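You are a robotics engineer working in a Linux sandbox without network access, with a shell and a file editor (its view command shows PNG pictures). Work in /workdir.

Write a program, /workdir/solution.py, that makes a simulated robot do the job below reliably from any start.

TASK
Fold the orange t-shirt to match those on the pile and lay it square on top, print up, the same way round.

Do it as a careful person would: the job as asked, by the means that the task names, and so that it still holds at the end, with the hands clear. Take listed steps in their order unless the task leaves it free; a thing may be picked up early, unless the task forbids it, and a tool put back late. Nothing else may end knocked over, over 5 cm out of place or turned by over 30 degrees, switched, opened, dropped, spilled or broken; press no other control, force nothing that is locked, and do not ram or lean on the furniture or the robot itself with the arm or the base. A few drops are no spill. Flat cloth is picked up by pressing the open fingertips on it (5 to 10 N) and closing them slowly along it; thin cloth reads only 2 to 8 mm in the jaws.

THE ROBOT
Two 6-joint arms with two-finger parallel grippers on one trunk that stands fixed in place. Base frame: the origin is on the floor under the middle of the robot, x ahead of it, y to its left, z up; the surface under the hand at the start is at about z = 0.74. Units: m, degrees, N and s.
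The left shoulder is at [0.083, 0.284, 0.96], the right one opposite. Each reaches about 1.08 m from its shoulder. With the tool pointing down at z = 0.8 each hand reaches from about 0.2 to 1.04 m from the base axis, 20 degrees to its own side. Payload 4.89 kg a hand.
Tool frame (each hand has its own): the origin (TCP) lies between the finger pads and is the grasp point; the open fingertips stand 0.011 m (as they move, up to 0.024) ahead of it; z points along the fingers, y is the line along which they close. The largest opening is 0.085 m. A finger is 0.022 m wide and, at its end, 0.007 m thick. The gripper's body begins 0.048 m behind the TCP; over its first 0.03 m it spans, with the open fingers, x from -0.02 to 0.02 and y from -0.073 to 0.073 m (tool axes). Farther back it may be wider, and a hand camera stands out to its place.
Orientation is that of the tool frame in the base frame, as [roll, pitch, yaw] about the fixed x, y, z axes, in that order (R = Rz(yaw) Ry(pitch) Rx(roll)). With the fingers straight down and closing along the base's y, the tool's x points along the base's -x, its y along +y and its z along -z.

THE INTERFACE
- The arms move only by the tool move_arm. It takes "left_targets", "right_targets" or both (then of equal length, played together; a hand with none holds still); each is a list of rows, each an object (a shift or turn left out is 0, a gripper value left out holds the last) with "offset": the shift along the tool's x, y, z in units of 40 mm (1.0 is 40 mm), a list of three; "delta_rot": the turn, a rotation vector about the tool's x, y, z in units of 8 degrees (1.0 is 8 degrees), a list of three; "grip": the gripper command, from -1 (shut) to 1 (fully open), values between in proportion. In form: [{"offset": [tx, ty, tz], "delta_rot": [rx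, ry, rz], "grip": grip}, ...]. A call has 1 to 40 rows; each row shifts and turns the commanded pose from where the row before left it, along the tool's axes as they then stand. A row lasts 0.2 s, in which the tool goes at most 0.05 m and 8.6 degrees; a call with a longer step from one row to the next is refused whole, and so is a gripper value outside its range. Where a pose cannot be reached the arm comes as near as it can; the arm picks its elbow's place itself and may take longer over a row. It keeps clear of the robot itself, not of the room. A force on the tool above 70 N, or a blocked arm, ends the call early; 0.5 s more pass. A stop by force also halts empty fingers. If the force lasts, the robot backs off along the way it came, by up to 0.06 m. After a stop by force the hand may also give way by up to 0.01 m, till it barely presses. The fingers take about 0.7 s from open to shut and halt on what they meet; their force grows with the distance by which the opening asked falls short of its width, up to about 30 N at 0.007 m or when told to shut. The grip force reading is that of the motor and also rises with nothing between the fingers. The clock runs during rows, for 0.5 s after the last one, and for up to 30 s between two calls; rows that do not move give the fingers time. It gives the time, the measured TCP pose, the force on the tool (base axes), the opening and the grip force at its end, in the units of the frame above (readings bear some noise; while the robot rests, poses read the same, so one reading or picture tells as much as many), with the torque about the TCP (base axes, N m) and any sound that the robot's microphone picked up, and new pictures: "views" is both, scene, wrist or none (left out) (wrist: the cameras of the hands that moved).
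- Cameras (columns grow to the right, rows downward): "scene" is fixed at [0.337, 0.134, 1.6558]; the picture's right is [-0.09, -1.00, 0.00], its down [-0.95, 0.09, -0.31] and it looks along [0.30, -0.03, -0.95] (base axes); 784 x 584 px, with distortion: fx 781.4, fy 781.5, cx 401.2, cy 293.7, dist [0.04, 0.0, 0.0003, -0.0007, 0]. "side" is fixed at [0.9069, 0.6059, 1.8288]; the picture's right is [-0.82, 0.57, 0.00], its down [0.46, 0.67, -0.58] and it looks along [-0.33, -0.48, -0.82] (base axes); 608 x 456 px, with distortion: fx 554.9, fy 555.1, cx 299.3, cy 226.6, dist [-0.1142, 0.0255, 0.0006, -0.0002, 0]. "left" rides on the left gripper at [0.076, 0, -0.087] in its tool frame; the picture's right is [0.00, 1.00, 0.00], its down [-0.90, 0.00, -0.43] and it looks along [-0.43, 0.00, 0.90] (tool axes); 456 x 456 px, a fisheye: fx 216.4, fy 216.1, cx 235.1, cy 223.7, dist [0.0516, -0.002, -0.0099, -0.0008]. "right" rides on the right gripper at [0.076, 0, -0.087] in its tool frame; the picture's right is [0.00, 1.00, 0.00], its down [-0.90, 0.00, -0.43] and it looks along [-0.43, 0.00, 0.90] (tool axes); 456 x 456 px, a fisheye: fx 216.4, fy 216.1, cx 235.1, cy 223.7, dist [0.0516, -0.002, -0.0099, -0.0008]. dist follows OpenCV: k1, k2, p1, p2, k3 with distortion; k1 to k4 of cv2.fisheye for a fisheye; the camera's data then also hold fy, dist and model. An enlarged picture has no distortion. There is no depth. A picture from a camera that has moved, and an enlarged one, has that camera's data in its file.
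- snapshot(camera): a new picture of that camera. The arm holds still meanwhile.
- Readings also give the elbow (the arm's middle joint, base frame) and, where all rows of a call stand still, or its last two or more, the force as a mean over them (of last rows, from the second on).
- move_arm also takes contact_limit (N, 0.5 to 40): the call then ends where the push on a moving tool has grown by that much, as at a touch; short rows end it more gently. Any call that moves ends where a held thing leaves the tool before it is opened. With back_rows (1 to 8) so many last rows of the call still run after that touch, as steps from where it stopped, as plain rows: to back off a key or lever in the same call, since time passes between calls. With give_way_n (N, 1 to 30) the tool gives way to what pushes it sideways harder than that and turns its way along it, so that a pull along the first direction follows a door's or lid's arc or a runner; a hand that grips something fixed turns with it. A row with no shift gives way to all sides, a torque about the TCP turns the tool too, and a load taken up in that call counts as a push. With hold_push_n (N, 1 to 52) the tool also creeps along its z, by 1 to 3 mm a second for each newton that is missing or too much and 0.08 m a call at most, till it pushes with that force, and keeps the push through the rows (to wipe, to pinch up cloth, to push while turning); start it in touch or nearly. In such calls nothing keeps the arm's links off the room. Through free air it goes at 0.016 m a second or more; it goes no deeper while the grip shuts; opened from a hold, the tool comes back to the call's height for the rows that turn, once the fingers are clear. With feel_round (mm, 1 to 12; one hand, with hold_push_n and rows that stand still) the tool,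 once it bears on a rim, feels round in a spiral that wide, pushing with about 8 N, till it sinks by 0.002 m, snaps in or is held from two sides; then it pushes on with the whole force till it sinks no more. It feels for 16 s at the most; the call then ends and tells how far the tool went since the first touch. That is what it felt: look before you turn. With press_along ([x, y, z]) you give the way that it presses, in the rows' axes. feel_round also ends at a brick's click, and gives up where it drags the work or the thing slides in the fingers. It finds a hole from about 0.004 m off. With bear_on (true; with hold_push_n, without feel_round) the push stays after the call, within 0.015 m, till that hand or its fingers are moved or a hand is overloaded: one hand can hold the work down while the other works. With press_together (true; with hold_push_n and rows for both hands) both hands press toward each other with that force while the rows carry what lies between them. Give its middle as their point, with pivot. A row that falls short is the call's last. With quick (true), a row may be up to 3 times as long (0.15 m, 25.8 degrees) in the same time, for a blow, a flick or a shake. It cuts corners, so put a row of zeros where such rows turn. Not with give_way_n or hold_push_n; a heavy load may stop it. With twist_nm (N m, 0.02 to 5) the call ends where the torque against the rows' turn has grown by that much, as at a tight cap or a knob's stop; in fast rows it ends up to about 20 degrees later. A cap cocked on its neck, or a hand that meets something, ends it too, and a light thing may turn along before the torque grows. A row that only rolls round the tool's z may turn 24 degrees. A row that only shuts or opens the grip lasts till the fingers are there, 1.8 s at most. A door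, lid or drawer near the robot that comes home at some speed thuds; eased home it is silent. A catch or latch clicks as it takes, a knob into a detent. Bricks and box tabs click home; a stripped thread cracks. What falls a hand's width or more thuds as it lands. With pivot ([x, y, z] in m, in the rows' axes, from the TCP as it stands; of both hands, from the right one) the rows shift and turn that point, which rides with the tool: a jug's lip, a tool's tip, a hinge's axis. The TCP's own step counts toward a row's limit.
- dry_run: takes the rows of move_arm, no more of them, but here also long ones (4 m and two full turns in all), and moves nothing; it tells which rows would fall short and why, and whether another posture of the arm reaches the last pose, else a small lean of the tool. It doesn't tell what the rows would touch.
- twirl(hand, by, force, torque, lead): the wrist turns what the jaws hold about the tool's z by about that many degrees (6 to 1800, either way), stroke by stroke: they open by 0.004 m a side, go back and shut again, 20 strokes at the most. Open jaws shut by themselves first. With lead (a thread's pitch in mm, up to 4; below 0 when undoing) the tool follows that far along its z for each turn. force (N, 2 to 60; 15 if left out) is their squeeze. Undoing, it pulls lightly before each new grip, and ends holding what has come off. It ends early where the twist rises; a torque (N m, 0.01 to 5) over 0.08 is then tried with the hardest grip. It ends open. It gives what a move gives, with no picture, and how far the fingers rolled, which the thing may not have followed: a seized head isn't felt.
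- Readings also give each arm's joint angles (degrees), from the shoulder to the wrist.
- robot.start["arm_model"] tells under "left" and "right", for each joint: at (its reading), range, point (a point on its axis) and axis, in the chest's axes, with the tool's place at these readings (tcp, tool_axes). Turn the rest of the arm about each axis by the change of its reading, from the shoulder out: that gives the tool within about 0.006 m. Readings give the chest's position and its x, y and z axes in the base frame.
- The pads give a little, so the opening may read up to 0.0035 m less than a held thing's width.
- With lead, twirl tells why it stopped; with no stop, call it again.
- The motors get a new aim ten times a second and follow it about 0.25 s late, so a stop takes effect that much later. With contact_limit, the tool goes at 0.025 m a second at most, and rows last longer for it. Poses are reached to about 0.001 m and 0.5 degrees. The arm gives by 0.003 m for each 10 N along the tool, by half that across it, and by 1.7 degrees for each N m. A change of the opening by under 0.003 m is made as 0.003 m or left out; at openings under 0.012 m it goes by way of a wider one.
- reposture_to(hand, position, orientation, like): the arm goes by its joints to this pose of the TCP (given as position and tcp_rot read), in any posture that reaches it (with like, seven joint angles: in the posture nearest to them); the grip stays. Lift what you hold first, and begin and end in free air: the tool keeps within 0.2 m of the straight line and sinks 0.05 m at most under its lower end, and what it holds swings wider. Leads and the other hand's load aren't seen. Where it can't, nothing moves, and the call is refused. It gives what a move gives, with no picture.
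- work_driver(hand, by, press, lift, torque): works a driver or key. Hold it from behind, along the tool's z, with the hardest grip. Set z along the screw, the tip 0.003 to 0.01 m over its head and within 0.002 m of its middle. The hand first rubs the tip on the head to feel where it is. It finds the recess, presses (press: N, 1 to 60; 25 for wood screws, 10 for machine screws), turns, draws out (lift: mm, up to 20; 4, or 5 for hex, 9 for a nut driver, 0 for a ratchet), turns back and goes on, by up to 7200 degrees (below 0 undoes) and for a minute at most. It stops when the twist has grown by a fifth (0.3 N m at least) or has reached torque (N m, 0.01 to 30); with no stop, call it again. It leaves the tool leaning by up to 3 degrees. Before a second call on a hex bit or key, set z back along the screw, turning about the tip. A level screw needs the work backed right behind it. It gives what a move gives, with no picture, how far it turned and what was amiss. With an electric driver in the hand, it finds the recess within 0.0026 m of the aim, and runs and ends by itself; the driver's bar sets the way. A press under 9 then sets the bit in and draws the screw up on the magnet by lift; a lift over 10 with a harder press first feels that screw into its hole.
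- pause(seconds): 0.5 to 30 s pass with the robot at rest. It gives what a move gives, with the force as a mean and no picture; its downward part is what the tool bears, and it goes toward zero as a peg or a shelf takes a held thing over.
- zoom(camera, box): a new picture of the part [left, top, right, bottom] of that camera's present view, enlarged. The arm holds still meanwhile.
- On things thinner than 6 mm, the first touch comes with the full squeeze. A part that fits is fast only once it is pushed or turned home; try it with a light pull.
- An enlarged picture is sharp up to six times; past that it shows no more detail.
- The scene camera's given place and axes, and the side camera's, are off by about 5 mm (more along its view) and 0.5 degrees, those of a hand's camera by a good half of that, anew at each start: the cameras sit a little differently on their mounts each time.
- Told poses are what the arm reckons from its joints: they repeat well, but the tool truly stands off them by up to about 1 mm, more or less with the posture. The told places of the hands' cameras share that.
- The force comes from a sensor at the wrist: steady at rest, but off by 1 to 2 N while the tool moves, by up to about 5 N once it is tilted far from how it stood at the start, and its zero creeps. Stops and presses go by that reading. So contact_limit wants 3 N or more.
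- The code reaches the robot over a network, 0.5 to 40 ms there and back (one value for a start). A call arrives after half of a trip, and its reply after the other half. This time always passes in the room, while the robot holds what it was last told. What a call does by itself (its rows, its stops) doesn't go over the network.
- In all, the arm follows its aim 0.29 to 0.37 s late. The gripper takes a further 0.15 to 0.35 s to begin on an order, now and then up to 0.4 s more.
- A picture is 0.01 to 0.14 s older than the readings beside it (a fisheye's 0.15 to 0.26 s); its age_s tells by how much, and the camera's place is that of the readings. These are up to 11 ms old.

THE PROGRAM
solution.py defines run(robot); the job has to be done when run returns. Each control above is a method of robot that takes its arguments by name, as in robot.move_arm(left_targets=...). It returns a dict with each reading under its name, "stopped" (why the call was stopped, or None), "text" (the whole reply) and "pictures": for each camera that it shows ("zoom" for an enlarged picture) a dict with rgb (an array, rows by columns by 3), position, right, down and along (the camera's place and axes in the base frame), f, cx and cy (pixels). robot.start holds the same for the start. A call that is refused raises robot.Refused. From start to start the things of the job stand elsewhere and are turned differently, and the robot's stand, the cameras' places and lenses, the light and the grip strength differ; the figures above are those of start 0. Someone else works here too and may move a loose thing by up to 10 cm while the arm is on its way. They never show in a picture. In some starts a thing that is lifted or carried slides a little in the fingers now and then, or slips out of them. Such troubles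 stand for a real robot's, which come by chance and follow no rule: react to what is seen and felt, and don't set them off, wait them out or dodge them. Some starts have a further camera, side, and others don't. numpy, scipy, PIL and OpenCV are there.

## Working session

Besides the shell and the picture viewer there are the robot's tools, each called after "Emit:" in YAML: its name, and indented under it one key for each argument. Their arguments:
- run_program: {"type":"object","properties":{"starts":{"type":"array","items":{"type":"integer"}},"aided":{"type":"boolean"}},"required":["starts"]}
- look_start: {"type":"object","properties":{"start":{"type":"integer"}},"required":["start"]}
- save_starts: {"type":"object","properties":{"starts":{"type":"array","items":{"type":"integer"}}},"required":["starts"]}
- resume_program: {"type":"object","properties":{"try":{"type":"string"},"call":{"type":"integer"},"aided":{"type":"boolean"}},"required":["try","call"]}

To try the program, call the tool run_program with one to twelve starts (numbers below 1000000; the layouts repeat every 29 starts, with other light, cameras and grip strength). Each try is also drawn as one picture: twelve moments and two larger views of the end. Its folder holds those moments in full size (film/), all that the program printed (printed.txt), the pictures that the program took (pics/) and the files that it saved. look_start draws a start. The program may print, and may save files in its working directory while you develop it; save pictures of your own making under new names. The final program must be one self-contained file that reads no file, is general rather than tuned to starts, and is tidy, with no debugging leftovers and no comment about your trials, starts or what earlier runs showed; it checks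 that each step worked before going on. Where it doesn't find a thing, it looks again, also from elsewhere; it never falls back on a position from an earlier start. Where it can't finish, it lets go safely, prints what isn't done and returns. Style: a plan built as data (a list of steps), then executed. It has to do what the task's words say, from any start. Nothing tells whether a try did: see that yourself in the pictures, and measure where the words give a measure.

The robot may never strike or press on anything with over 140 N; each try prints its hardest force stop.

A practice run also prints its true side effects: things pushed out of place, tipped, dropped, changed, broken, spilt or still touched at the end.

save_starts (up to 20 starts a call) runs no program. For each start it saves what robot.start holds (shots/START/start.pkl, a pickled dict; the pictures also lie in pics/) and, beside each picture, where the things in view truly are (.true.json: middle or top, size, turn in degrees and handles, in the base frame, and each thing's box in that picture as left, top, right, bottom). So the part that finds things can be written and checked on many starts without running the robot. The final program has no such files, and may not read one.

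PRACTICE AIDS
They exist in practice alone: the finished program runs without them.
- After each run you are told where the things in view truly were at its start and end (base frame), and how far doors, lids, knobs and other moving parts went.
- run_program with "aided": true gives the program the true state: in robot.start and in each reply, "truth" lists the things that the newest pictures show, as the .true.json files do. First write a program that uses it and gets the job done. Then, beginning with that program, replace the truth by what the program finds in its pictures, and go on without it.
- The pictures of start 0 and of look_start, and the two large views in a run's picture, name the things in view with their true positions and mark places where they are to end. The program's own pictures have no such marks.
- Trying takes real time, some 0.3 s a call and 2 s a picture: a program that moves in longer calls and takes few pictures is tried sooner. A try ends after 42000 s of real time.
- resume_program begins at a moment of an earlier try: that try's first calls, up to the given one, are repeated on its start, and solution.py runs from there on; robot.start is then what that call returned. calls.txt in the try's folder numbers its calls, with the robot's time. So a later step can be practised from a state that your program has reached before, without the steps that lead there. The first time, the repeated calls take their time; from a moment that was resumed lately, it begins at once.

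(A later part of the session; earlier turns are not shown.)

```bash
cd /workdir; cat dev/emu.py; cat dev/x.py
```

```text
"""Offline stand-in for the robot: own cloth, own renderer."""
import sys; sys.path.insert(0,'/workdir/dev')
import numpy as np, cv2, pickle, copy, time, os
from scipy.spatial.transform import Rotation as Rot
import kin, render, lay
from cloth import *
HANDS=('left','right'); DT=0.01
EDGE={0:.40,1:.18,2:.50,4:.34,7:.545,13:.19,14:.49,21:.24,24:.35,27:.2,6:.19,28:.40}
def ext(w): return np.interp(w,[0,.02,.04,.06,.085],[.0242,.0243,.0228,.019,.011])
def Rz(a): return Rot.from_euler('z',a,degrees=True).as_matrix()
class Refused(Exception): pass
class Robot:
    Refused=Refused
    def __init__(s,n,seed=0,aided=False,params=None,heap=None,slip=0.0):
        s.rng=np.random.default_rng(seed*100+n); s.aided=aided; s.n=n; s.slip=slip
        st=pickle.load(open(f'/workdir/shots/{n}/start.pkl','rb')); tee,pl,_=lay.layout(n); s.pl=pl
        pc=np.array(pl[-1]['centre']); hc=tee['centre']
        x0=EDGE.get(n,0.2 if pc[1]>0 else max(0.2,min(hc[0],pc[0])-0.24)); yc=pc[1]-np.sign(pc[1])*0.36
        s.tab=(x0,x0+.75,yc-.7,yc+.7); s.room=render.room(s.tab)
        s.params=params or {}; s.c=c=Cloth(**s.params)
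        c.set_box(0,np.array([x0+.375,yc,.641]),np.eye(3),np.array([.375,.7,.1]),c.mut); c.set_box(2,np.array([.6,0,-.5]),np.eye(3),np.array([3,3,.5]),.5); c.nb=3
        s.put_pile(np.zeros(2))
        if heap is not None:
            X=np.load(f'/workdir/dev/heaps/{heap}.npy'); tip=X[c.corners[3]]; want=np.array(tee['own_corners'][3])-hc
            X=X@Rz(np.degrees(np.arctan2(want[1],want[0])-np.arctan2(tip[1],tip[0]))).T+[hc[0],hc[1],0]; c.x[:,:3]=X-ORG
        s.cam={k:{a:b for a,b in p.items() if a!='rgb'} for k,p in st['pictures'].items()}; s.size={k:p['rgb'].shape[1::-1] for k,p in st['pictures'].items()}
        s.err={k:(s.rng.normal(0,.0015,3),Rot.from_rotvec(s.rng.normal(0,.003,3)).as_matrix()) for k in s.cam}
        s.cmd={h:(np.array(st[h+'_position']),Rot.from_euler('xyz',st[h+'_tcp_rot'],degrees=True)) for h in HANDS}
        s.p={h:s.cmd[h][0].copy() for h in HANDS}; s.R={h:s.cmd[h][1].as_matrix() for h in HANDS}
        s.w={h:.085 for h in HANDS}; s.wc=dict(s.w); s.held={h:None for h in HANDS}; s.closing={h:False for h in HANDS}; s.F={h:np.zeros(3) for h in HANDS}
        s.t=0; s.calm=99; s.calls=0; s.film=[]; s.warned=set(); s.awake=0; s.longest=0; s.notes=[]; s.filmdt=None; s.model=st['arm_model']
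        s.start=s.reply(None,list(s.cam)); s.start['arm_model']=s.model
    def put_pile(s,d):
        for p in s.pl: p['centre']=[p['centre'][0]+d[0],p['centre'][1]+d[1],p['centre'][2]]
        p=s.pl[-1]; s.pilemesh=render.pile([(q['centre'],q['yaw']) for q in s.pl])
        s.c.set_box(1,np.array([*p['centre'][:2],.75]),Rz(p['yaw']),np.array([.106,.121,.053]),0.6)
    def warn(s,key,msg):
        if (key,s.calls) not in s.warned: s.warned.add((key,s.calls)); s.notes.append(msg); print(f'  !! call {s.calls} t={s.t:.1f} {msg}')
    def parts(s,own=None,arms=True):
        P=[render.shirt(s.c),s.room,s.pilemesh]
        for h in HANDS:
            P+=render.hand(s.p[h],s.R[h],s.w[h],ext(s.w[h]))
            if arms:
                caps=kin.ik(h,s.p[h],s.R[h])[2]
                for a,b,r in caps[:4] if h==own else caps[:6]+caps[8:]: P+=render.rod(a,b,r,'grey')
        return P
    def camera(s,k):
        c=dict(s.cam[k])
        if k in HANDS:
            R=s.R[k]; c.update(position=s.p[k]+R@[.076,0,-.087],right=R@[0,1,0],down=R@[-.9038,0,-.4279],along=R@[-.4279,0,.9038])
        return c
    def shoot(s,k,c,size):
        d,E=s.err[k]; true={**c,'position':c['position']+d,**{a:E@c[a] for a in ('right','down','along')}}
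        return {**c,'rgb':render.draw(true,size,s.parts(k),s.rng,len(s.c.T))}
    def truth(s):
        X=s.c.pts().astype(float)
        return [dict(name='orange t-shirt',centre=((X.min(0)+X.max(0))/2).round(3).tolist(),own_corners=X[s.c.corners].round(3).tolist(),neck=X[s.c.neck].round(3).tolist(),top_z=round(X[:,2].max(),3),lies_open=0)]+s.pl[::-1]
    def reply(s,stopped,cams=()):
        d=dict(stopped=stopped,text='',time=s.t,pictures={k:s.shoot(k,s.camera(k),s.size[k]) for k in cams})
        for h in HANDS:
            d[h+'_position']=s.p[h].round(4).tolist(); d[h+'_tcp_rot']=Rot.from_matrix(s.R[h]).as_euler('xyz',degrees=True).round(1).tolist()
            d[h+'_wrist_force']=s.F[h].round(1).tolist(); d[h+'_gripper_width']=round(s.w[h],4); d[h+'_grasp_force']=20.*(s.wc[h]<.003)
            d[h+'_joint angles']=np.insert(kin.ik(h,s.p[h],s.R[h])[0],2,0).round(1).tolist()
        if s.aided: d['truth']=s.truth()
        return d
    def capture(s,h):
        X=s.c.pts().astype(float); R=s.R[h]; w=s.w[h]; tip=s.p[h]+R[:,2]*ext(w)
        y=R[:,1]*[1,1,0]; y/=np.linalg.norm(y); x=np.cross([0,0,1],y); d=X-tip; a=d@x; b=d@y
        m=(abs(a)<.013)&(abs(b)<w/2+.008)&(d[:,2]<.035)&(d[:,2]>-.012)
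        if not m.any() or d[m,2].max()<-.006: return None
        under=[(m&(b*g>w/2-.005)).any() for g in (1,-1)]
        g=1 if under[0] else -1 if under[1] else np.sign(b[m].mean()); e=max(0.003,(b[m]*g).min()+.008)
        m&=abs(b)<.011 if all(under) else b*g<e+.005
        if not m.any(): return None
        i=np.flatnonzero(m); zc=d[i,2].mean(); hgt=d[i,2]-zc; r=e-b[i]*g
        if all(under): loc=lambda f:np.c_[a[i],b[i]*(1-.6*f),d[i,2]+f*(.009-abs(b[i]))*.9]
        else: loc=lambda f:np.c_[a[i],g*(e*(1-f)-r*np.cos(1.3*f)+hgt*np.sin(1.3*f)),zc+hgt*np.cos(1.3*f)+np.maximum(r,0)*np.sin(1.3*f)]
        M=np.c_[x,y,[0,0,1]]; nl=len(i)/3
        return dict(i=i,w0=w,path=[(tip+loc(f)@M.T-s.p[h])@R for f in np.linspace(0,1,11)],f=0,gap=min(.009,.0012*max(2,nl)))
    def tick(s,target):
        I=[]; G=[]; near=False
        for h in HANDS:
            if h in target: s.p[h],s.R[h]=target[h]
            if s.wc[h]<s.w[h]-1e-6:
                if s.wc[h]<.015 and not s.closing[h]: s.closing[h]=True; s.held[h]=s.capture(h)
                s.w[h]=max(s.wc[h],s.w[h]-.1*DT,s.held[h]['gap'] if s.held[h] else 0)
            elif s.wc[h]>s.w[h]+1e-6:
                s.w[h]=min(s.wc[h],s.w[h]+.1*DT)
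                if s.w[h]>.016: s.held[h]=None; s.closing[h]=False
            H=s.held[h]
            if H and s.slip and s.p[h][2]>.85 and s.rng.random()<s.slip*DT: s.held[h]=H=None; s.slipped=h; print('  slip',h,round(s.t,1))
            if H:
                H['f']=f=max(H['f'],min(1,(H['w0']-s.w[h])/max(H['w0']-.013,.002))); k=min(int(f*10),9); q=f*10-k
                I.append(H['i']); G.append(s.p[h]+(H['path'][k]*(1-q)+H['path'][k+1]*q)@s.R[h].T)
        if I: s.calm=0
        if s.calm<30:
            s.c.set_pins(np.concatenate(I) if I else [],np.vstack(G) if I else None,20); F=s.c.advance(20); k=0; s.awake+=DT
            for h in HANDS:
                n=len(s.held[h]['i']) if s.held[h] else 0; s.F[h]=0.9*s.F[h]+0.1*F[k:k+n].sum(0); k+=n
            s.calm=s.calm+(1 if np.percentile(abs(s.c.v),98)<.02 else .15)
        else:
            s.c.v[:]=0
            for h in HANDS: s.F[h]*=0
        s.t+=DT
        if s.filmdt and int(s.t/s.filmdt)!=int((s.t-DT)/s.filmdt) and s.calm<30: s.frame()
    def check(s):
        C={}
        for h in HANDS:
            q,ex,C[h]=kin.ik(h,s.p[h],s.R[h])
            if ex>0.001: s.warn(h+'reach',f'{h} out of reach by {ex:.3f} at {s.p[h].round(2)}')
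            if q[2]>164 or not -66<q[3]<273 or abs(q[5])>175 or not 12<q[4]<168: s.warn(h+'joint',f'{h} joint limit {q.round()}')
            for j,(a,b,r) in enumerate(C[h]):
                for e in (a,b):
                    p=s.pl[-1]; l=(e-p['centre'])@Rz(p['yaw']); floor=.802 if abs(l[0])<.1075+r*.7 and abs(l[1])<.122+r*.7 else .74
                    if j>1 and e[2]-r<floor-(.008 if j==7 else 0): s.warn(h+'low',f'{h} part {j} touches {"pile" if floor>.75 else "table"}')
        if np.linalg.norm(s.p['left']-s.p['right'])<.55:
            g=kin.gap(C['left'][2:],C['right'][2:])
            if g[0]<.01: s.warn('gap',f'arms {g[0]:.3f} apart, parts {g[1]+2},{g[2]+2}')
    def move_arm(s,left_targets=None,right_targets=None,views=None,quick=False,contact_limit=None,**kw):
        assert not kw,kw
        rows={h:r for h,r in zip(HANDS,(left_targets,right_targets)) if r}; N=len(next(iter(rows.values()))); s.calls+=1; a0=s.awake
        if not all(len(r)==N for r in rows.values()) or N>40: raise Refused('rows')
        path={h:[] for h in rows}; grips={h:[] for h in rows}; cur={h:s.cmd[h] for h in rows}; w={h:s.wc[h] for h in rows}; m=3 if quick else 1
        for k in range(N):
            n=20
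            for h in rows:
                x=rows[h][k]; o=np.array(x.get('offset',[0,0,0]))*.04; t=np.array(x.get('delta_rot',[0,0,0]))*8.
                if np.linalg.norm(o)>.05*m or (np.linalg.norm(t)>8.6*m and not (abs(t[:2]).max()+abs(o).max()<1e-6 and abs(t[2])<=24)) or abs(x.get('grip',0))>1: raise Refused(f'row too long {o} {t}')
                if contact_limit: n=max(n,int(np.linalg.norm(o)/.025/DT))
                if 'grip' in x and abs(o).max()+abs(t).max()<1e-6 and abs((x['grip']+1)*.0425-w[h])>.003: n=max(n,int((abs((x['grip']+1)*.0425-w[h])/.1+.3)/DT))
            for h in rows:
                x=rows[h][k]; o=np.array(x.get('offset',[0,0,0]))*.04; t=np.radians(np.array(x.get('delta_rot',[0,0,0]))*8.); p,r=cur[h]; f=np.arange(1,n+1)[:,None]/n
                if 'grip' in x: w[h]=(x['grip']+1)*.0425
                path[h].append(np.c_[p+f*r.apply(o),(r*Rot.from_rotvec(f*t)).as_matrix().reshape(n,9)]); grips[h]+=[w[h]]*n; cur[h]=(p+r.apply(o),r*Rot.from_rotvec(t))
        ker=np.convolve(np.ones(20),np.exp(-np.arange(28)/7.)); ker=np.r_[np.zeros(3),ker/ker.sum()]; S={}
        for h in rows:
            A=np.vstack(path[h]); first=np.r_[s.cmd[h][0],s.cmd[h][1].as_matrix().ravel()]; path[h]=A; A=np.vstack([np.tile(first,(len(ker)-1,1)),A,np.tile(A[-1],(50,1))])
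            A=np.stack([np.convolve(A[:,j],ker,'valid') for j in range(12)],1); S[h]=(A[:,:3],Rot.from_matrix(A[:,3:].reshape(-1,3,3)).as_matrix())
        stopped=None; F0={h:s.F[h].copy() for h in rows}; s.slipped=None
        for i in range(len(A)):
            for h in rows:
                if i>=25: s.wc[h]=grips[h][min(i-25,len(grips[h])-1)]
            s.tick({h:(S[h][0][i],S[h][1][i]) for h in rows})
            if i%10==0: s.check()
            if contact_limit and any(np.linalg.norm(s.F[h]-F0[h])>contact_limit for h in rows): stopped='stopped: the force on the tool changed by as much as was asked'
            if contact_limit and any((s.p[h]+s.R[h][:,2]*ext(s.w[h]))[2]<.7385 for h in rows): stopped='stopped: the force on the tool changed by as much as was asked'
            if s.slipped: stopped=f'stopped ({s.slipped} hand): the held thing left the tool'
            if stopped:
                cur={h:(s.p[h].copy(),Rot.from_matrix(s.R[h])) for h in rows}
                for _ in range(50): s.tick({})
                break
        s.cmd.update(cur)
        if s.awake-a0>7: s.warn('long',f'{s.awake-a0:.1f} s of cloth in one call')
        if s.awake>a0 and not s.filmdt: s.frame()
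        return s.reply(stopped,{None:[],'none':[],'scene':['scene'],'wrist':list(rows),'both':['scene']+list(rows)}[views])
    def pause(s,seconds):
        for _ in range(int(seconds/DT)): s.tick({})
        return s.reply(None)
    def snapshot(s,camera): return s.reply(None,[camera])
    def zoom(s,camera,box):
        c=s.camera(camera); l,t,r,b=box; k=456/max(r-l,b-t); c={a:v for a,v in c.items() if a not in ('dist','model','fy')}
        c.update(f=c['f']*k,cx=(c['cx']-l)*k,cy=(c['cy']-t)*k); d=s.reply(None); d['pictures']={'zoom':s.shoot(camera,c,(456,456))}; return d
    def frame(s,tag=''):
        X=s.c.pts(); c=(X.min(0)+X.max(0))/2; high=X[:,2].max()>.9
        cam=render.lookat(c+([.9,.55,.45] if high else [-.12,0,1.1]),c,[0,0,1] if high else [1,0,0],380 if high else 420,(300,260))
        im=render.draw(cam,(300,260),s.parts(arms=False),None,len(s.c.T)).copy(); cv2.putText(im,f'{s.calls} {s.t:.1f} {tag}',(3,14),0,.45,(255,255,0),1); s.film.append(im)
    def sheet(s,path,cols=6,sel=None):
        F=s.film if sel is None else s.film[sel]; F=F+[F[0]*0]*(-len(F)%cols)
        cv2.imwrite(path,np.vstack([np.hstack(F[i:i+cols]) for i in range(0,len(F),cols)])[...,::-1],[1,80])
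def make_heap(seed):
    rng=np.random.default_rng(seed); c=Cloth(); c.set_box(0,np.array([.6,0,.641]),np.eye(3),np.array([.9,.9,.1]),.5); c.nb=1
    q=[rng.uniform(-.15,.15),rng.uniform(.05,.42)]; idx=np.flatnonzero(np.hypot(*(c.uv-q).T)<.014); P0=c.pts()[idx]; m=P0.mean(0); ph=rng.uniform(0,6,2)
    for i in range(330):
        t=i*DT; z=np.interp(t,[0,1.2,1.6,3.3],[0,.55,.55,.07]); a=np.interp(t,[1.6,3.3],[0,rng.uniform(0,1)*0+150*(-1)**seed])
        c.set_pins(idx,m+(P0-m)@Rz(a).T+[.03*np.sin(4*t+ph[0])*min(t,1),.03*np.sin(3*t+ph[1])*min(t,1),z],20); c.advance(20)
    c.set_pins([],None,20)
    for i in range(120): c.advance(20)
    X=c.pts().astype(float); X[:,:2]-=(X[:,:2].min(0)+X[:,:2].max(0))/2; os.makedirs('/workdir/dev/heaps',exist_ok=True); np.save(f'/workdir/dev/heaps/{seed}.npy',X)
    return X,c
if __name__=='__main__':
    for k in sys.argv[1:]:
        X,c=make_heap(int(k)); print(k,np.ptp(X,axis=0).round(3),[(round(np.hypot(*X[i,:2]),3),round(X[i,2],3)) for i in c.corners],np.hypot(*X[:,:2].T).max().round(3))
"""helpers for offline motion experiments"""
import sys,os,time; sys.path.insert(0,'/workdir/dev')
os.environ['OMP_NUM_THREADS']='1'
import numpy as np, cv2, emu, cloth, pickle
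from scipy.spatial.transform import Rotation as Rot
os.makedirs('/tmp/e',exist_ok=True); os.chdir('/tmp/e')
exec(open('/workdir/dev/lib1.py').read())
Bot.note=lambda s,tag='':None
def at(r,u,v):
    d=np.hypot(*(r.c.uv-[u,v]).T); i=np.argsort(d)[:4]; w=1/(d[i]+1e-3); return (r.c.pts()[i]*w[:,None]).sum(0)/w.sum()
def cyaw(d,pref=0):
    a=np.degrees(np.arctan2(d[1],d[0]))-90
    return (a-pref+90)%180-90+pref
def pinch(b,T,w=0.03):
    """T: hand -> (xy, closing dir, pref)"""
    z=0.74+ext(w); R={h:down(cyaw(t[1],t[2] if len(t)>2 else -25*SIDE[h])) for h,t in T.items()}
    b.go({h:([*t[0][:2],0.86],R[h],w) for h,t in T.items()},{h:([*t[0][:2],z],) for h,t in T.items()},{h:() for h in T},{h:(None,None,0) for h in T})
def release(b,hs=HANDS):
    b.go({h:(None,None,0.03) for h in hs},{h:(b.cmd[h][0]+[0,0,0.1],) for h in hs})
def save(r,b,f): pickle.dump((r.c.x,r.c.v,r.p,r.R,r.w,r.wc,[(h,None if H is None else H) for h,H in r.held.items()],r.closing,r.cmd),open(f,'wb'))
def load(r,b,f):
    x,v,r.p,r.R,r.w,r.wc,H,r.closing,r.cmd=pickle.load(open(f,'rb')); r.c.x[:]=x; r.c.v[:]=v; r.held=dict(H); b.cmd=dict(r.cmd)
def flat(r,neck,a,up=False):
    c=r.c; s=1 if up else -1
    c.x[:,:3]=np.c_[neck[0]-a*c.uv[:,1],neck[1]-a*s*c.uv[:,0],0.7435+s*c.face*0.0012]-cloth.ORG; c.v[:]=0; r.calm=0; r.pause(0.3)
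def pmap(f,jobs):
    import multiprocessing as mp
    with mp.Pool(2) as p: return p.map(f,jobs,1)
def sheet(rows,path='/workdir/view/a.jpg',cols=None):
    if cols:
        F=sum(rows,[]); rows=[F[i:i+cols] for i in range(0,len(F),cols)]
    n=max(map(len,rows)); cv2.imwrite(path,np.vstack([np.hstack(r+[r[0]*0]*(n-len(r))) for r in rows])[...,::-1],[1,80])
```

```bash
cd /workdir; cat dev/t3.py dev/t4.py dev/t5.py dev/geo.py dev/lay.py dev/kin.py; python3 dev/lay.py
```

```text
from x import *
def job(a):
    k,params=a
    r=emu.Robot(26,aided=True,heap=8,params=params); b=Bot(r); xc=0.62; yc=0.24
    c=np.array(b.tee()['centre']); k3=b.corners()[3]; d=unit((c-k3)[:2])
    b.go({'right':([0.5,-0.35,1.1],)}); pinch(b,{'left':(k3[:2]+d*.012,d)},0.04)
    b.go({'left':(b.cmd['left'][0]+[0,0,.12],)},{'left':([xc,.113,1.4],down(0,50,-25))},{'left':()})
    print(k,'hang',b.corners().tolist(),b.tee()['neck'])
    D=np.linalg.norm(b.corners()[1]-b.pos('left'))
    b.go({'left':([xc,.113,.74+D],)},{'left':([xc,.473,.74+D-.33],down(0,20,-25))}); print(k,'trail',b.corners().tolist())
    C=b.corners(); d=unit((b.pos('left')-C[1])[:2]); pinch(b,{'right':(C[1][:2]+d*.012,d)},0.04)
    both=lambda x,z,W,tilt=0:{h:([x,yc+SIDE[h]*W/2,z],down(0,tilt,-SIDE[h]*15 if tilt else 0)) for h in HANDS}
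    b.go({'right':(b.cmd['right'][0]+[0,0,.1],)},both(xc+.15,1.17,.53,20),{'left':()}); print(k,'diag',b.corners().tolist(),b.tee()['neck'],r.F['left'])
    b.go(both(xc+.15,1.02,.53,20),both(xc-.15,.8,.52)); print(k,'laid',b.corners().tolist(),b.tee()['neck'])
    save(r,b,f'/tmp/e/diag{k}.pkl')
    return r.film[1:]
P=[{},dict(B=1.5e-6,mu=0.3),dict(B=1e-5,mu=0.3,mut=0.35),dict(B=4e-6,mu=0.7,mut=0.7,drag=2)]
if __name__=='__main__': sheet(pmap(job,list(enumerate(P))))
from x import *
P=[dict(B=1e-5,mu=0.3,mut=0.35),dict(B=6e-6,mu=0.45,mut=0.5,drag=2.5),dict(B=3e-6,mu=0.35,mut=0.5,drag=4)]
def resid(r):
    X=r.c.pts()[:,:2].astype(float); U=r.c.uv; best=None
    for s in (1,-1):
        A=U*[s,1]; z=(A[:,0]+1j*A[:,1]); w=X[:,0]+1j*X[:,1]; m=abs(U[:,0])<.15
        q=np.vdot(z[m]-z[m].mean(),w[m]-w[m].mean()); e=abs((z-z[m].mean())*q/abs(q)+w[m].mean()-w)
        if best is None or e.mean()<best.mean(): best=e
    return best
def job(a):
    u,k,bias=a
    r=emu.Robot(26,aided=True,params=P[k]); b=Bot(r); xc=0.64; yc=0.24; r.warn=lambda *a:0; load(r,b,'/tmp/e/diag2.pkl')
    b.go({'left':(b.cmd['left'][0]-[0,.01,.03],),'right':(b.cmd['right'][0]-[0,-.01,.03],)}); release(b)
    v=np.interp(u,[.053,.147,.267],[0,.045,.122])+.014
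    T={}
    for h,s in (('left',-1),('right',1)): p=at(r,s*u,v); T[h]=(p,at(r,s*u,v+.05)-p,-90*SIDE[h])
    pinch(b,T); W=2*u
    both=lambda x,z,W=W,tilt=0:{h:([x,yc+SIDE[h]*W/2,z],down((-90+bias)*SIDE[h],tilt,0)) for h in HANDS}
    r.film=[]
    b.go({h:(b.cmd[h][0]+[0,0,.1],) for h in HANDS},both(xc+.05,1.30,W,0))
    b.go({**both(xc-0.05,1.30,W,0)},{**both(xc+0.2,1.24,W,0),'n':2},{**both(xc+0.2,1.12,W,0),'n':1},{**both(xc-0.05,0.90,W,20),'n':3},{**both(xc-0.22,0.772,W,30),'n':4},quick=True)
    release(b); e=resid(r); r.frame(f'{u} {k} {bias} {e.mean()*1e3:.0f} {e.max()*1e3:.0f} z{r.c.x[:,2].max()*1e3:.0f}'); return r.film[:1]+r.film[-1:]
if __name__=='__main__': sheet(pmap(job,[(u,k,bias) for u,bias in ((.11,0),(.13,0),(.15,0),(.13,20)) for k in (0,1,2)]),cols=6)
from x import *
P=[dict(B=1e-5,mu=0.3,mut=0.35),dict(B=6e-6,mu=0.45,mut=0.5,drag=2.5),dict(B=3e-6,mu=0.35,mut=0.5,drag=4)]
N=np.array([0.40,0.2]); Wp=lambda u,v:np.array([N[0]+v,N[1]+u]); HW=0.1075
def arc(b,T,loop=0.012,zend=0.775,k=0.85):
    """T: hand -> (start xy, end xy)"""
    legs=[]
    for f in np.linspace(0,1,9)[1:]:
        L={}
        for h,(p,q) in T.items():
            R=np.linalg.norm(q-p)/2; s=(1-np.cos(np.pi*f))/2
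            L[h]=([*(p+(q-p)*s),0.7645+(zend-0.7645)*f+k*R*(np.sin(np.pi*f)*.45+.55*(1-abs(2*s-1)))],)
        legs.append(L)
    b.go(*legs)
def job(a):
    mode,k=a
    r=emu.Robot(26,aided=True,params=P[k]); b=Bot(r); r.warn=lambda *a:0; flat(r,N,-1); out=[]
    S=(0.228,0.158); H=(0.154,0.455); loop=0.008
    mv=lambda s,p:(Wp(s*p[0],p[1]),Wp(s*(2*HW-p[0]-loop),p[1]))
    for s in (1,-1):
        T={'right':mv(s,S),'left':mv(s,H)} if mode=='same' else {'left':mv(1,S if s>0 else H),'right':mv(-1,H if s>0 else S)}
        pinch(b,{h:(t[0],(0,1),0) for h,t in T.items()}); arc(b,T); release(b); r.frame(f'{mode} {k} z{r.c.x[:,2].max()*1e3:.0f}'); out.append(r.film[-1])
    T={h:(Wp(SIDE[h]*0.075,0.456),Wp(SIDE[h]*0.075,0.03)) for h in HANDS}
    pinch(b,{h:(t[0],(1,0),-90*SIDE[h]) for h,t in T.items()}); arc(b,T,zend=0.785); release(b); X=r.c.pts(); r.frame(f'{np.ptp(X,axis=0)*1e3//1}'); out.append(r.film[-1])
    xf=X[:,0].max()-0.014
    pinch(b,{h:((xf,N[1]+SIDE[h]*0.075),(1,0),-90*SIDE[h]) for h in HANDS})
    p=r.pl[-1]; c=np.array(p['centre'][:2]); a=np.radians(p['yaw']+90); e=np.array([np.cos(a),np.sin(a)]); f=np.array([-e[1],e[0]])
    both=lambda s,z,t=0:{h:([*(c+e*s+f*SIDE[h]*0.075),z],down(np.degrees(a)-90*SIDE[h],t,np.degrees(a))) for h in HANDS}
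    b.go({h:([xf-.2,N[1]+SIDE[h]*.075,1.03],) for h in HANDS},both(0.16,1.10),{'left':()}); out.append(r.film[-1])
    b.go(both(0.15,1.07),both(-0.05,0.88,15),both(-0.108,0.84,30)); release(b)
    X=r.c.pts()[:,:2]-c; r.frame(f'{np.r_[(X@e).min(),(X@e).max(),(X@f).min(),(X@f).max()]*1e3//1} z{r.c.x[:,2].max()*1e3-62:.0f}'); out.append(r.film[-1])
    return out
if __name__=='__main__': sheet(pmap(job,[(m,k) for m in ('same','diag') for k in (0,1,2)]))
import numpy as np, cv2, json, pickle
def load(path):
    d=json.load(open(path+'.json')); d['rgb']=cv2.imread(path+'.png')[...,::-1]
    for k in ('position','right','down','along'): d[k]=np.array(d[k])
    return d
def project(pic,P):
    d=np.asarray(P,float)-pic['position']
    x,y,z=d@pic['right'],d@pic['down'],d@pic['along']
    k=pic.get('dist'); m=pic.get('model')
    if m=='fisheye':
        r=np.hypot(x,y)+1e-12; t=np.arctan2(r,z); t2=t*t
        s=t*(1+t2*(k[0]+t2*(k[1]+t2*(k[2]+t2*k[3]))))/r
        u,v=x*s,y*s; ok=t<1.1
    else:
        ok=z>0.01; z=np.maximum(z,0.01); u,v=x/z,y/z
        if m=='radial':
            r2=u*u+v*v; s=1+r2*(k[0]+r2*(k[1]+r2*k[4])); ok&=r2<1
            u,v=u*s+2*k[2]*u*v+k[3]*(r2+2*u*u),v*s+k[2]*(r2+2*v*v)+2*k[3]*u*v
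    return pic['f']*u+pic['cx'],pic.get('fy',pic['f'])*v+pic['cy'],ok
def ortho(pic,z=0.74,x=(0.0,1.3),y=(-1.0,1.0),res=0.004):
    X,Y=np.meshgrid(np.arange(x[1],x[0],-res),np.arange(y[1],y[0],-res),indexing='ij')
    u,v,ok=project(pic,np.dstack([X,Y,np.full_like(X,z)]))
    u[~ok]=-9
    return cv2.remap(np.ascontiguousarray(pic['rgb']),u.astype('f4'),v.astype('f4'),cv2.INTER_LINEAR)
import json,glob,pickle,numpy as np
def things(n):
    th={}
    for f in sorted(glob.glob(f'/workdir/shots/{n}/pics/*.true.json')):
        for t in json.load(open(f))['things']: th[(t['name'],round(t['centre'][2],2) if 'centre' in t else 0)]=t
    return th
def layout(n):
    th=things(n); tee=[t for k,t in th.items() if k[0]=='orange t-shirt']; pile=sorted([t for k,t in th.items() if k[0].startswith('folded')],key=lambda t:t['centre'][2])
    return (tee[0] if tee else None),pile,[k for k in th if 't-shirt' not in k[0]]
if __name__=='__main__':
  for n in range(29):
    tee,pile,o=layout(n)
    p=pile[-1]; c=np.array(p['centre'][:2]); a=np.radians(p['yaw']+90); e=np.array([np.cos(a),np.sin(a)]); f=np.array([-e[1],e[0]])
    s=np.sign(c[1]); base=np.array([0.06,-s*0.42])
    lat=f*np.sign(-s*f[1]); near=-e*np.sign(e[0])
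    d=lambda q:np.linalg.norm(q-base)
    print(n,'heap',tee['centre'][:2],'tip',tee['own_corners'][3],'pile',p['centre'],'dir %4.0f'%((np.degrees(a)+180)%360-180),'near %.2f far %.2f'%(d(c+near*0.11+lat*0.085),d(c-near*0.11+lat*0.085)),o)
"""UR5e kinematics in the mirrored (left arm) frame, and capsules."""
import numpy as np
BASE=np.array([0.06,0.42,0.96]); Z=np.array([0,0,1.])
def ik(h,p,R,sign=1):
    """returns joints (deg, 6), excess reach, points"""
    M=np.array([1,1 if h=='left' else -1,1.]); p=p*M; z=R[:,2]*M; x=R[:,0]*M
    W=p-0.242*z-BASE; rho=np.hypot(*W[:2]); a=np.arctan2(W[1],W[0])+np.arcsin(min(1,0.134/rho))
    e=np.array([np.cos(a),np.sin(a),0]); n=np.array([-e[1],e[0],0])
    x5=np.cross(z,n)*sign; s5=np.linalg.norm(x5); x5=x5/(s5+1e-12)
    q5=np.degrees(np.arctan2(s5*sign,-z@n))
    Q=W-0.0997*x5; r,zz=Q@e,Q[2]; d=np.hypot(r,zz); dc=np.clip(d,0.115,0.8168)
    q3=np.arccos((dc*dc-.425**2-.392**2)/(2*.425*.392)); q2=np.arctan2(r,zz)-np.arctan2(.392*np.sin(q3),.425+.392*np.cos(q3))
    phi=np.degrees(np.arctan2(x5@e,x5[2])); q4=(np.degrees(q2+q3)+90-phi+76)%360-76
    q6=-np.degrees(np.arctan2(np.cross(-x5,x)@z,-x5@x))
    el=0.425*(np.sin(q2)*e+np.cos(q2)*Z); q=r*e+zz*Z
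    S=lambda v:(v+BASE)*M
    caps=[(S(-0.138*n),S(el-0.138*n),0.055),(S(el-0.17*n),S(el+0.02*n),0.058),(S(el-0.007*n),S(q-0.007*n),0.042),(S(q+0.02*n),S(q-0.10*n),0.042),(S(Q-0.03*x5),S(W-0.02*x5),0.042),(S(W-0.03*z),S(W+0.15*z),0.042)]
    pp=p*M; caps+=[(pp-0.065*R[:,2]-0.05*R[:,1],pp-0.065*R[:,2]+0.05*R[:,1],0.025),(pp-0.06*R[:,2],pp+0.012*R[:,2],0.013),(pp-0.10*R[:,2]+0.04*R[:,0],pp-0.10*R[:,2]+0.078*R[:,0],0.022)]
    return np.array([-np.degrees(a),np.degrees(q2),np.degrees(q3),q4,q5,q6]),d-0.8168,caps
def segdist(a,b,c,d):
    u=b-a; v=d-c; r=a-c; aa=u@u; bb=u@v; ee=v@v; cc=u@r; ff=v@r
    s=np.clip((bb*ff-cc*ee)/(aa*ee-bb*bb+1e-13),0,1); t=np.clip((bb*s+ff)/ee,0,1); s=np.clip((bb*t-cc)/aa,0,1)
    return np.linalg.norm(r+u*s-v*t)
def gap(A,B): return min((segdist(a,b,c,d)-r-s,i,j) for i,(a,b,r) in enumerate(A) for j,(c,d,s) in enumerate(B))
0 heap [0.629, 0.073] tip [0.67, 0.213, 0.747] pile [0.668, -0.303, 0.792] dir  -27 near 0.81 far 1.02 []
1 heap [0.744, 0.036] tip [0.766, -0.108, 0.747] pile [0.693, 0.375, 0.792] dir -151 near 0.88 far 1.09 []
2 heap [0.691, -0.075] tip [0.739, 0.063, 0.747] pile [0.795, -0.507, 0.792] dir   -5 near 1.05 far 1.20 []
3 heap [0.732, 0.102] tip [0.699, 0.244, 0.747] pile [0.652, -0.329, 0.792] dir  -12 near 0.82 far 0.99 []
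4 heap [0.617, 0.024] tip [0.614, 0.17, 0.747] pile [0.536, -0.309, 0.792] dir   12 near 0.76 far 0.84 []
5 heap [0.58, -0.025] tip [0.555, 0.119, 0.747] pile [0.619, -0.285, 0.792] dir   16 near 0.78 far 0.87 []
6 heap [0.735, -0.163] tip [0.743, -0.309, 0.747] pile [0.69, 0.235, 0.792] dir  154 near 0.80 far 0.87 []
7 heap [0.776, 0.001] tip [0.728, 0.139, 0.747] pile [0.778, -0.434, 0.792] dir  -27 near 0.98 far 1.19 []
8 heap [0.7, -0.035] tip [0.72, 0.11, 0.747] pile [0.741, -0.305, 0.792] dir  -21 near 0.86 far 1.06 []
9 heap [0.636, 0.003] tip [0.64, 0.149, 0.747] pile [0.687, -0.28, 0.792] dir   25 near 0.83 far 0.90 []
10 heap [0.749, 0.018] tip [0.802, 0.154, 0.747] pile [0.78, -0.391, 0.792] dir    9 near 0.95 far 1.08 []
11 heap [0.756, 0.066] tip [0.814, 0.2, 0.747] pile [0.758, -0.233, 0.792] dir    1 near 0.82 far 0.99 []
12 heap [0.555, 0.023] tip [0.614, 0.156, 0.747] pile [0.605, -0.363, 0.792] dir   31 near 0.87 far 0.88 []
13 heap [0.755, -0.04] tip [0.72, -0.182, 0.747] pile [0.657, 0.411, 0.792] dir  176 near 0.89 far 1.02 []
14 heap [0.765, -0.073] tip [0.711, 0.063, 0.747] pile [0.775, -0.397, 0.792] dir   16 near 0.96 far 1.06 []
15 heap [0.747, 0.092] tip [0.765, 0.237, 0.747] pile [0.739, -0.34, 0.792] dir  -14 near 0.88 far 1.07 []
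16 heap [0.531, 0.047] tip [0.51, 0.191, 0.747] pile [0.602, -0.209, 0.792] dir  -10 near 0.69 far 0.87 []
17 heap [0.568, -0.011] tip [0.607, 0.13, 0.747] pile [0.511, -0.285, 0.792] dir   13 near 0.72 far 0.80 []
18 heap [0.652, -0.032] tip [0.591, 0.102, 0.747] pile [0.657, -0.391, 0.792] dir  -21 near 0.87 far 1.06 []
19 heap [0.724, -0.078] tip [0.675, -0.216, 0.747] pile [0.684, 0.288, 0.792] dir  173 near 0.81 far 0.95 []
20 heap [0.532, 0.077] tip [0.517, 0.223, 0.747] pile [0.626, -0.259, 0.792] dir   21 near 0.77 far 0.85 []
21 heap [0.779, -0.101] tip [0.8, -0.245, 0.747] pile [0.7, 0.32, 0.792] dir -165 near 0.84 far 1.03 []
22 heap [0.744, -0.046] tip [0.739, -0.192, 0.747] pile [0.72, 0.418, 0.792] dir -157 near 0.93 far 1.13 []
23 heap [0.719, 0.055] tip [0.666, -0.081, 0.747] pile [0.737, 0.377, 0.792] dir  168 near 0.92 far 1.03 []
24 heap [0.631, 0.002] tip [0.688, 0.136, 0.747] pile [0.591, -0.357, 0.792] dir   14 near 0.83 far 0.91 []
25 heap [0.738, 0.009] tip [0.76, 0.154, 0.747] pile [0.761, -0.403, 0.792] dir   -9 near 0.94 far 1.12 []
26 heap [0.556, 0.1] tip [0.511, 0.239, 0.747] pile [0.593, -0.257, 0.792] dir   26 near 0.76 far 0.81 []
27 heap [0.392, -0.023] tip [0.331, 0.111, 0.747] pile [0.406, -0.336, 0.792] dir   -9 near 0.70 far 0.83 []
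28 heap [0.662, 0.147] tip [0.691, 0.29, 0.747] pile [0.653, -0.3, 0.792] dir    7 near 0.80 far 0.93 []
```

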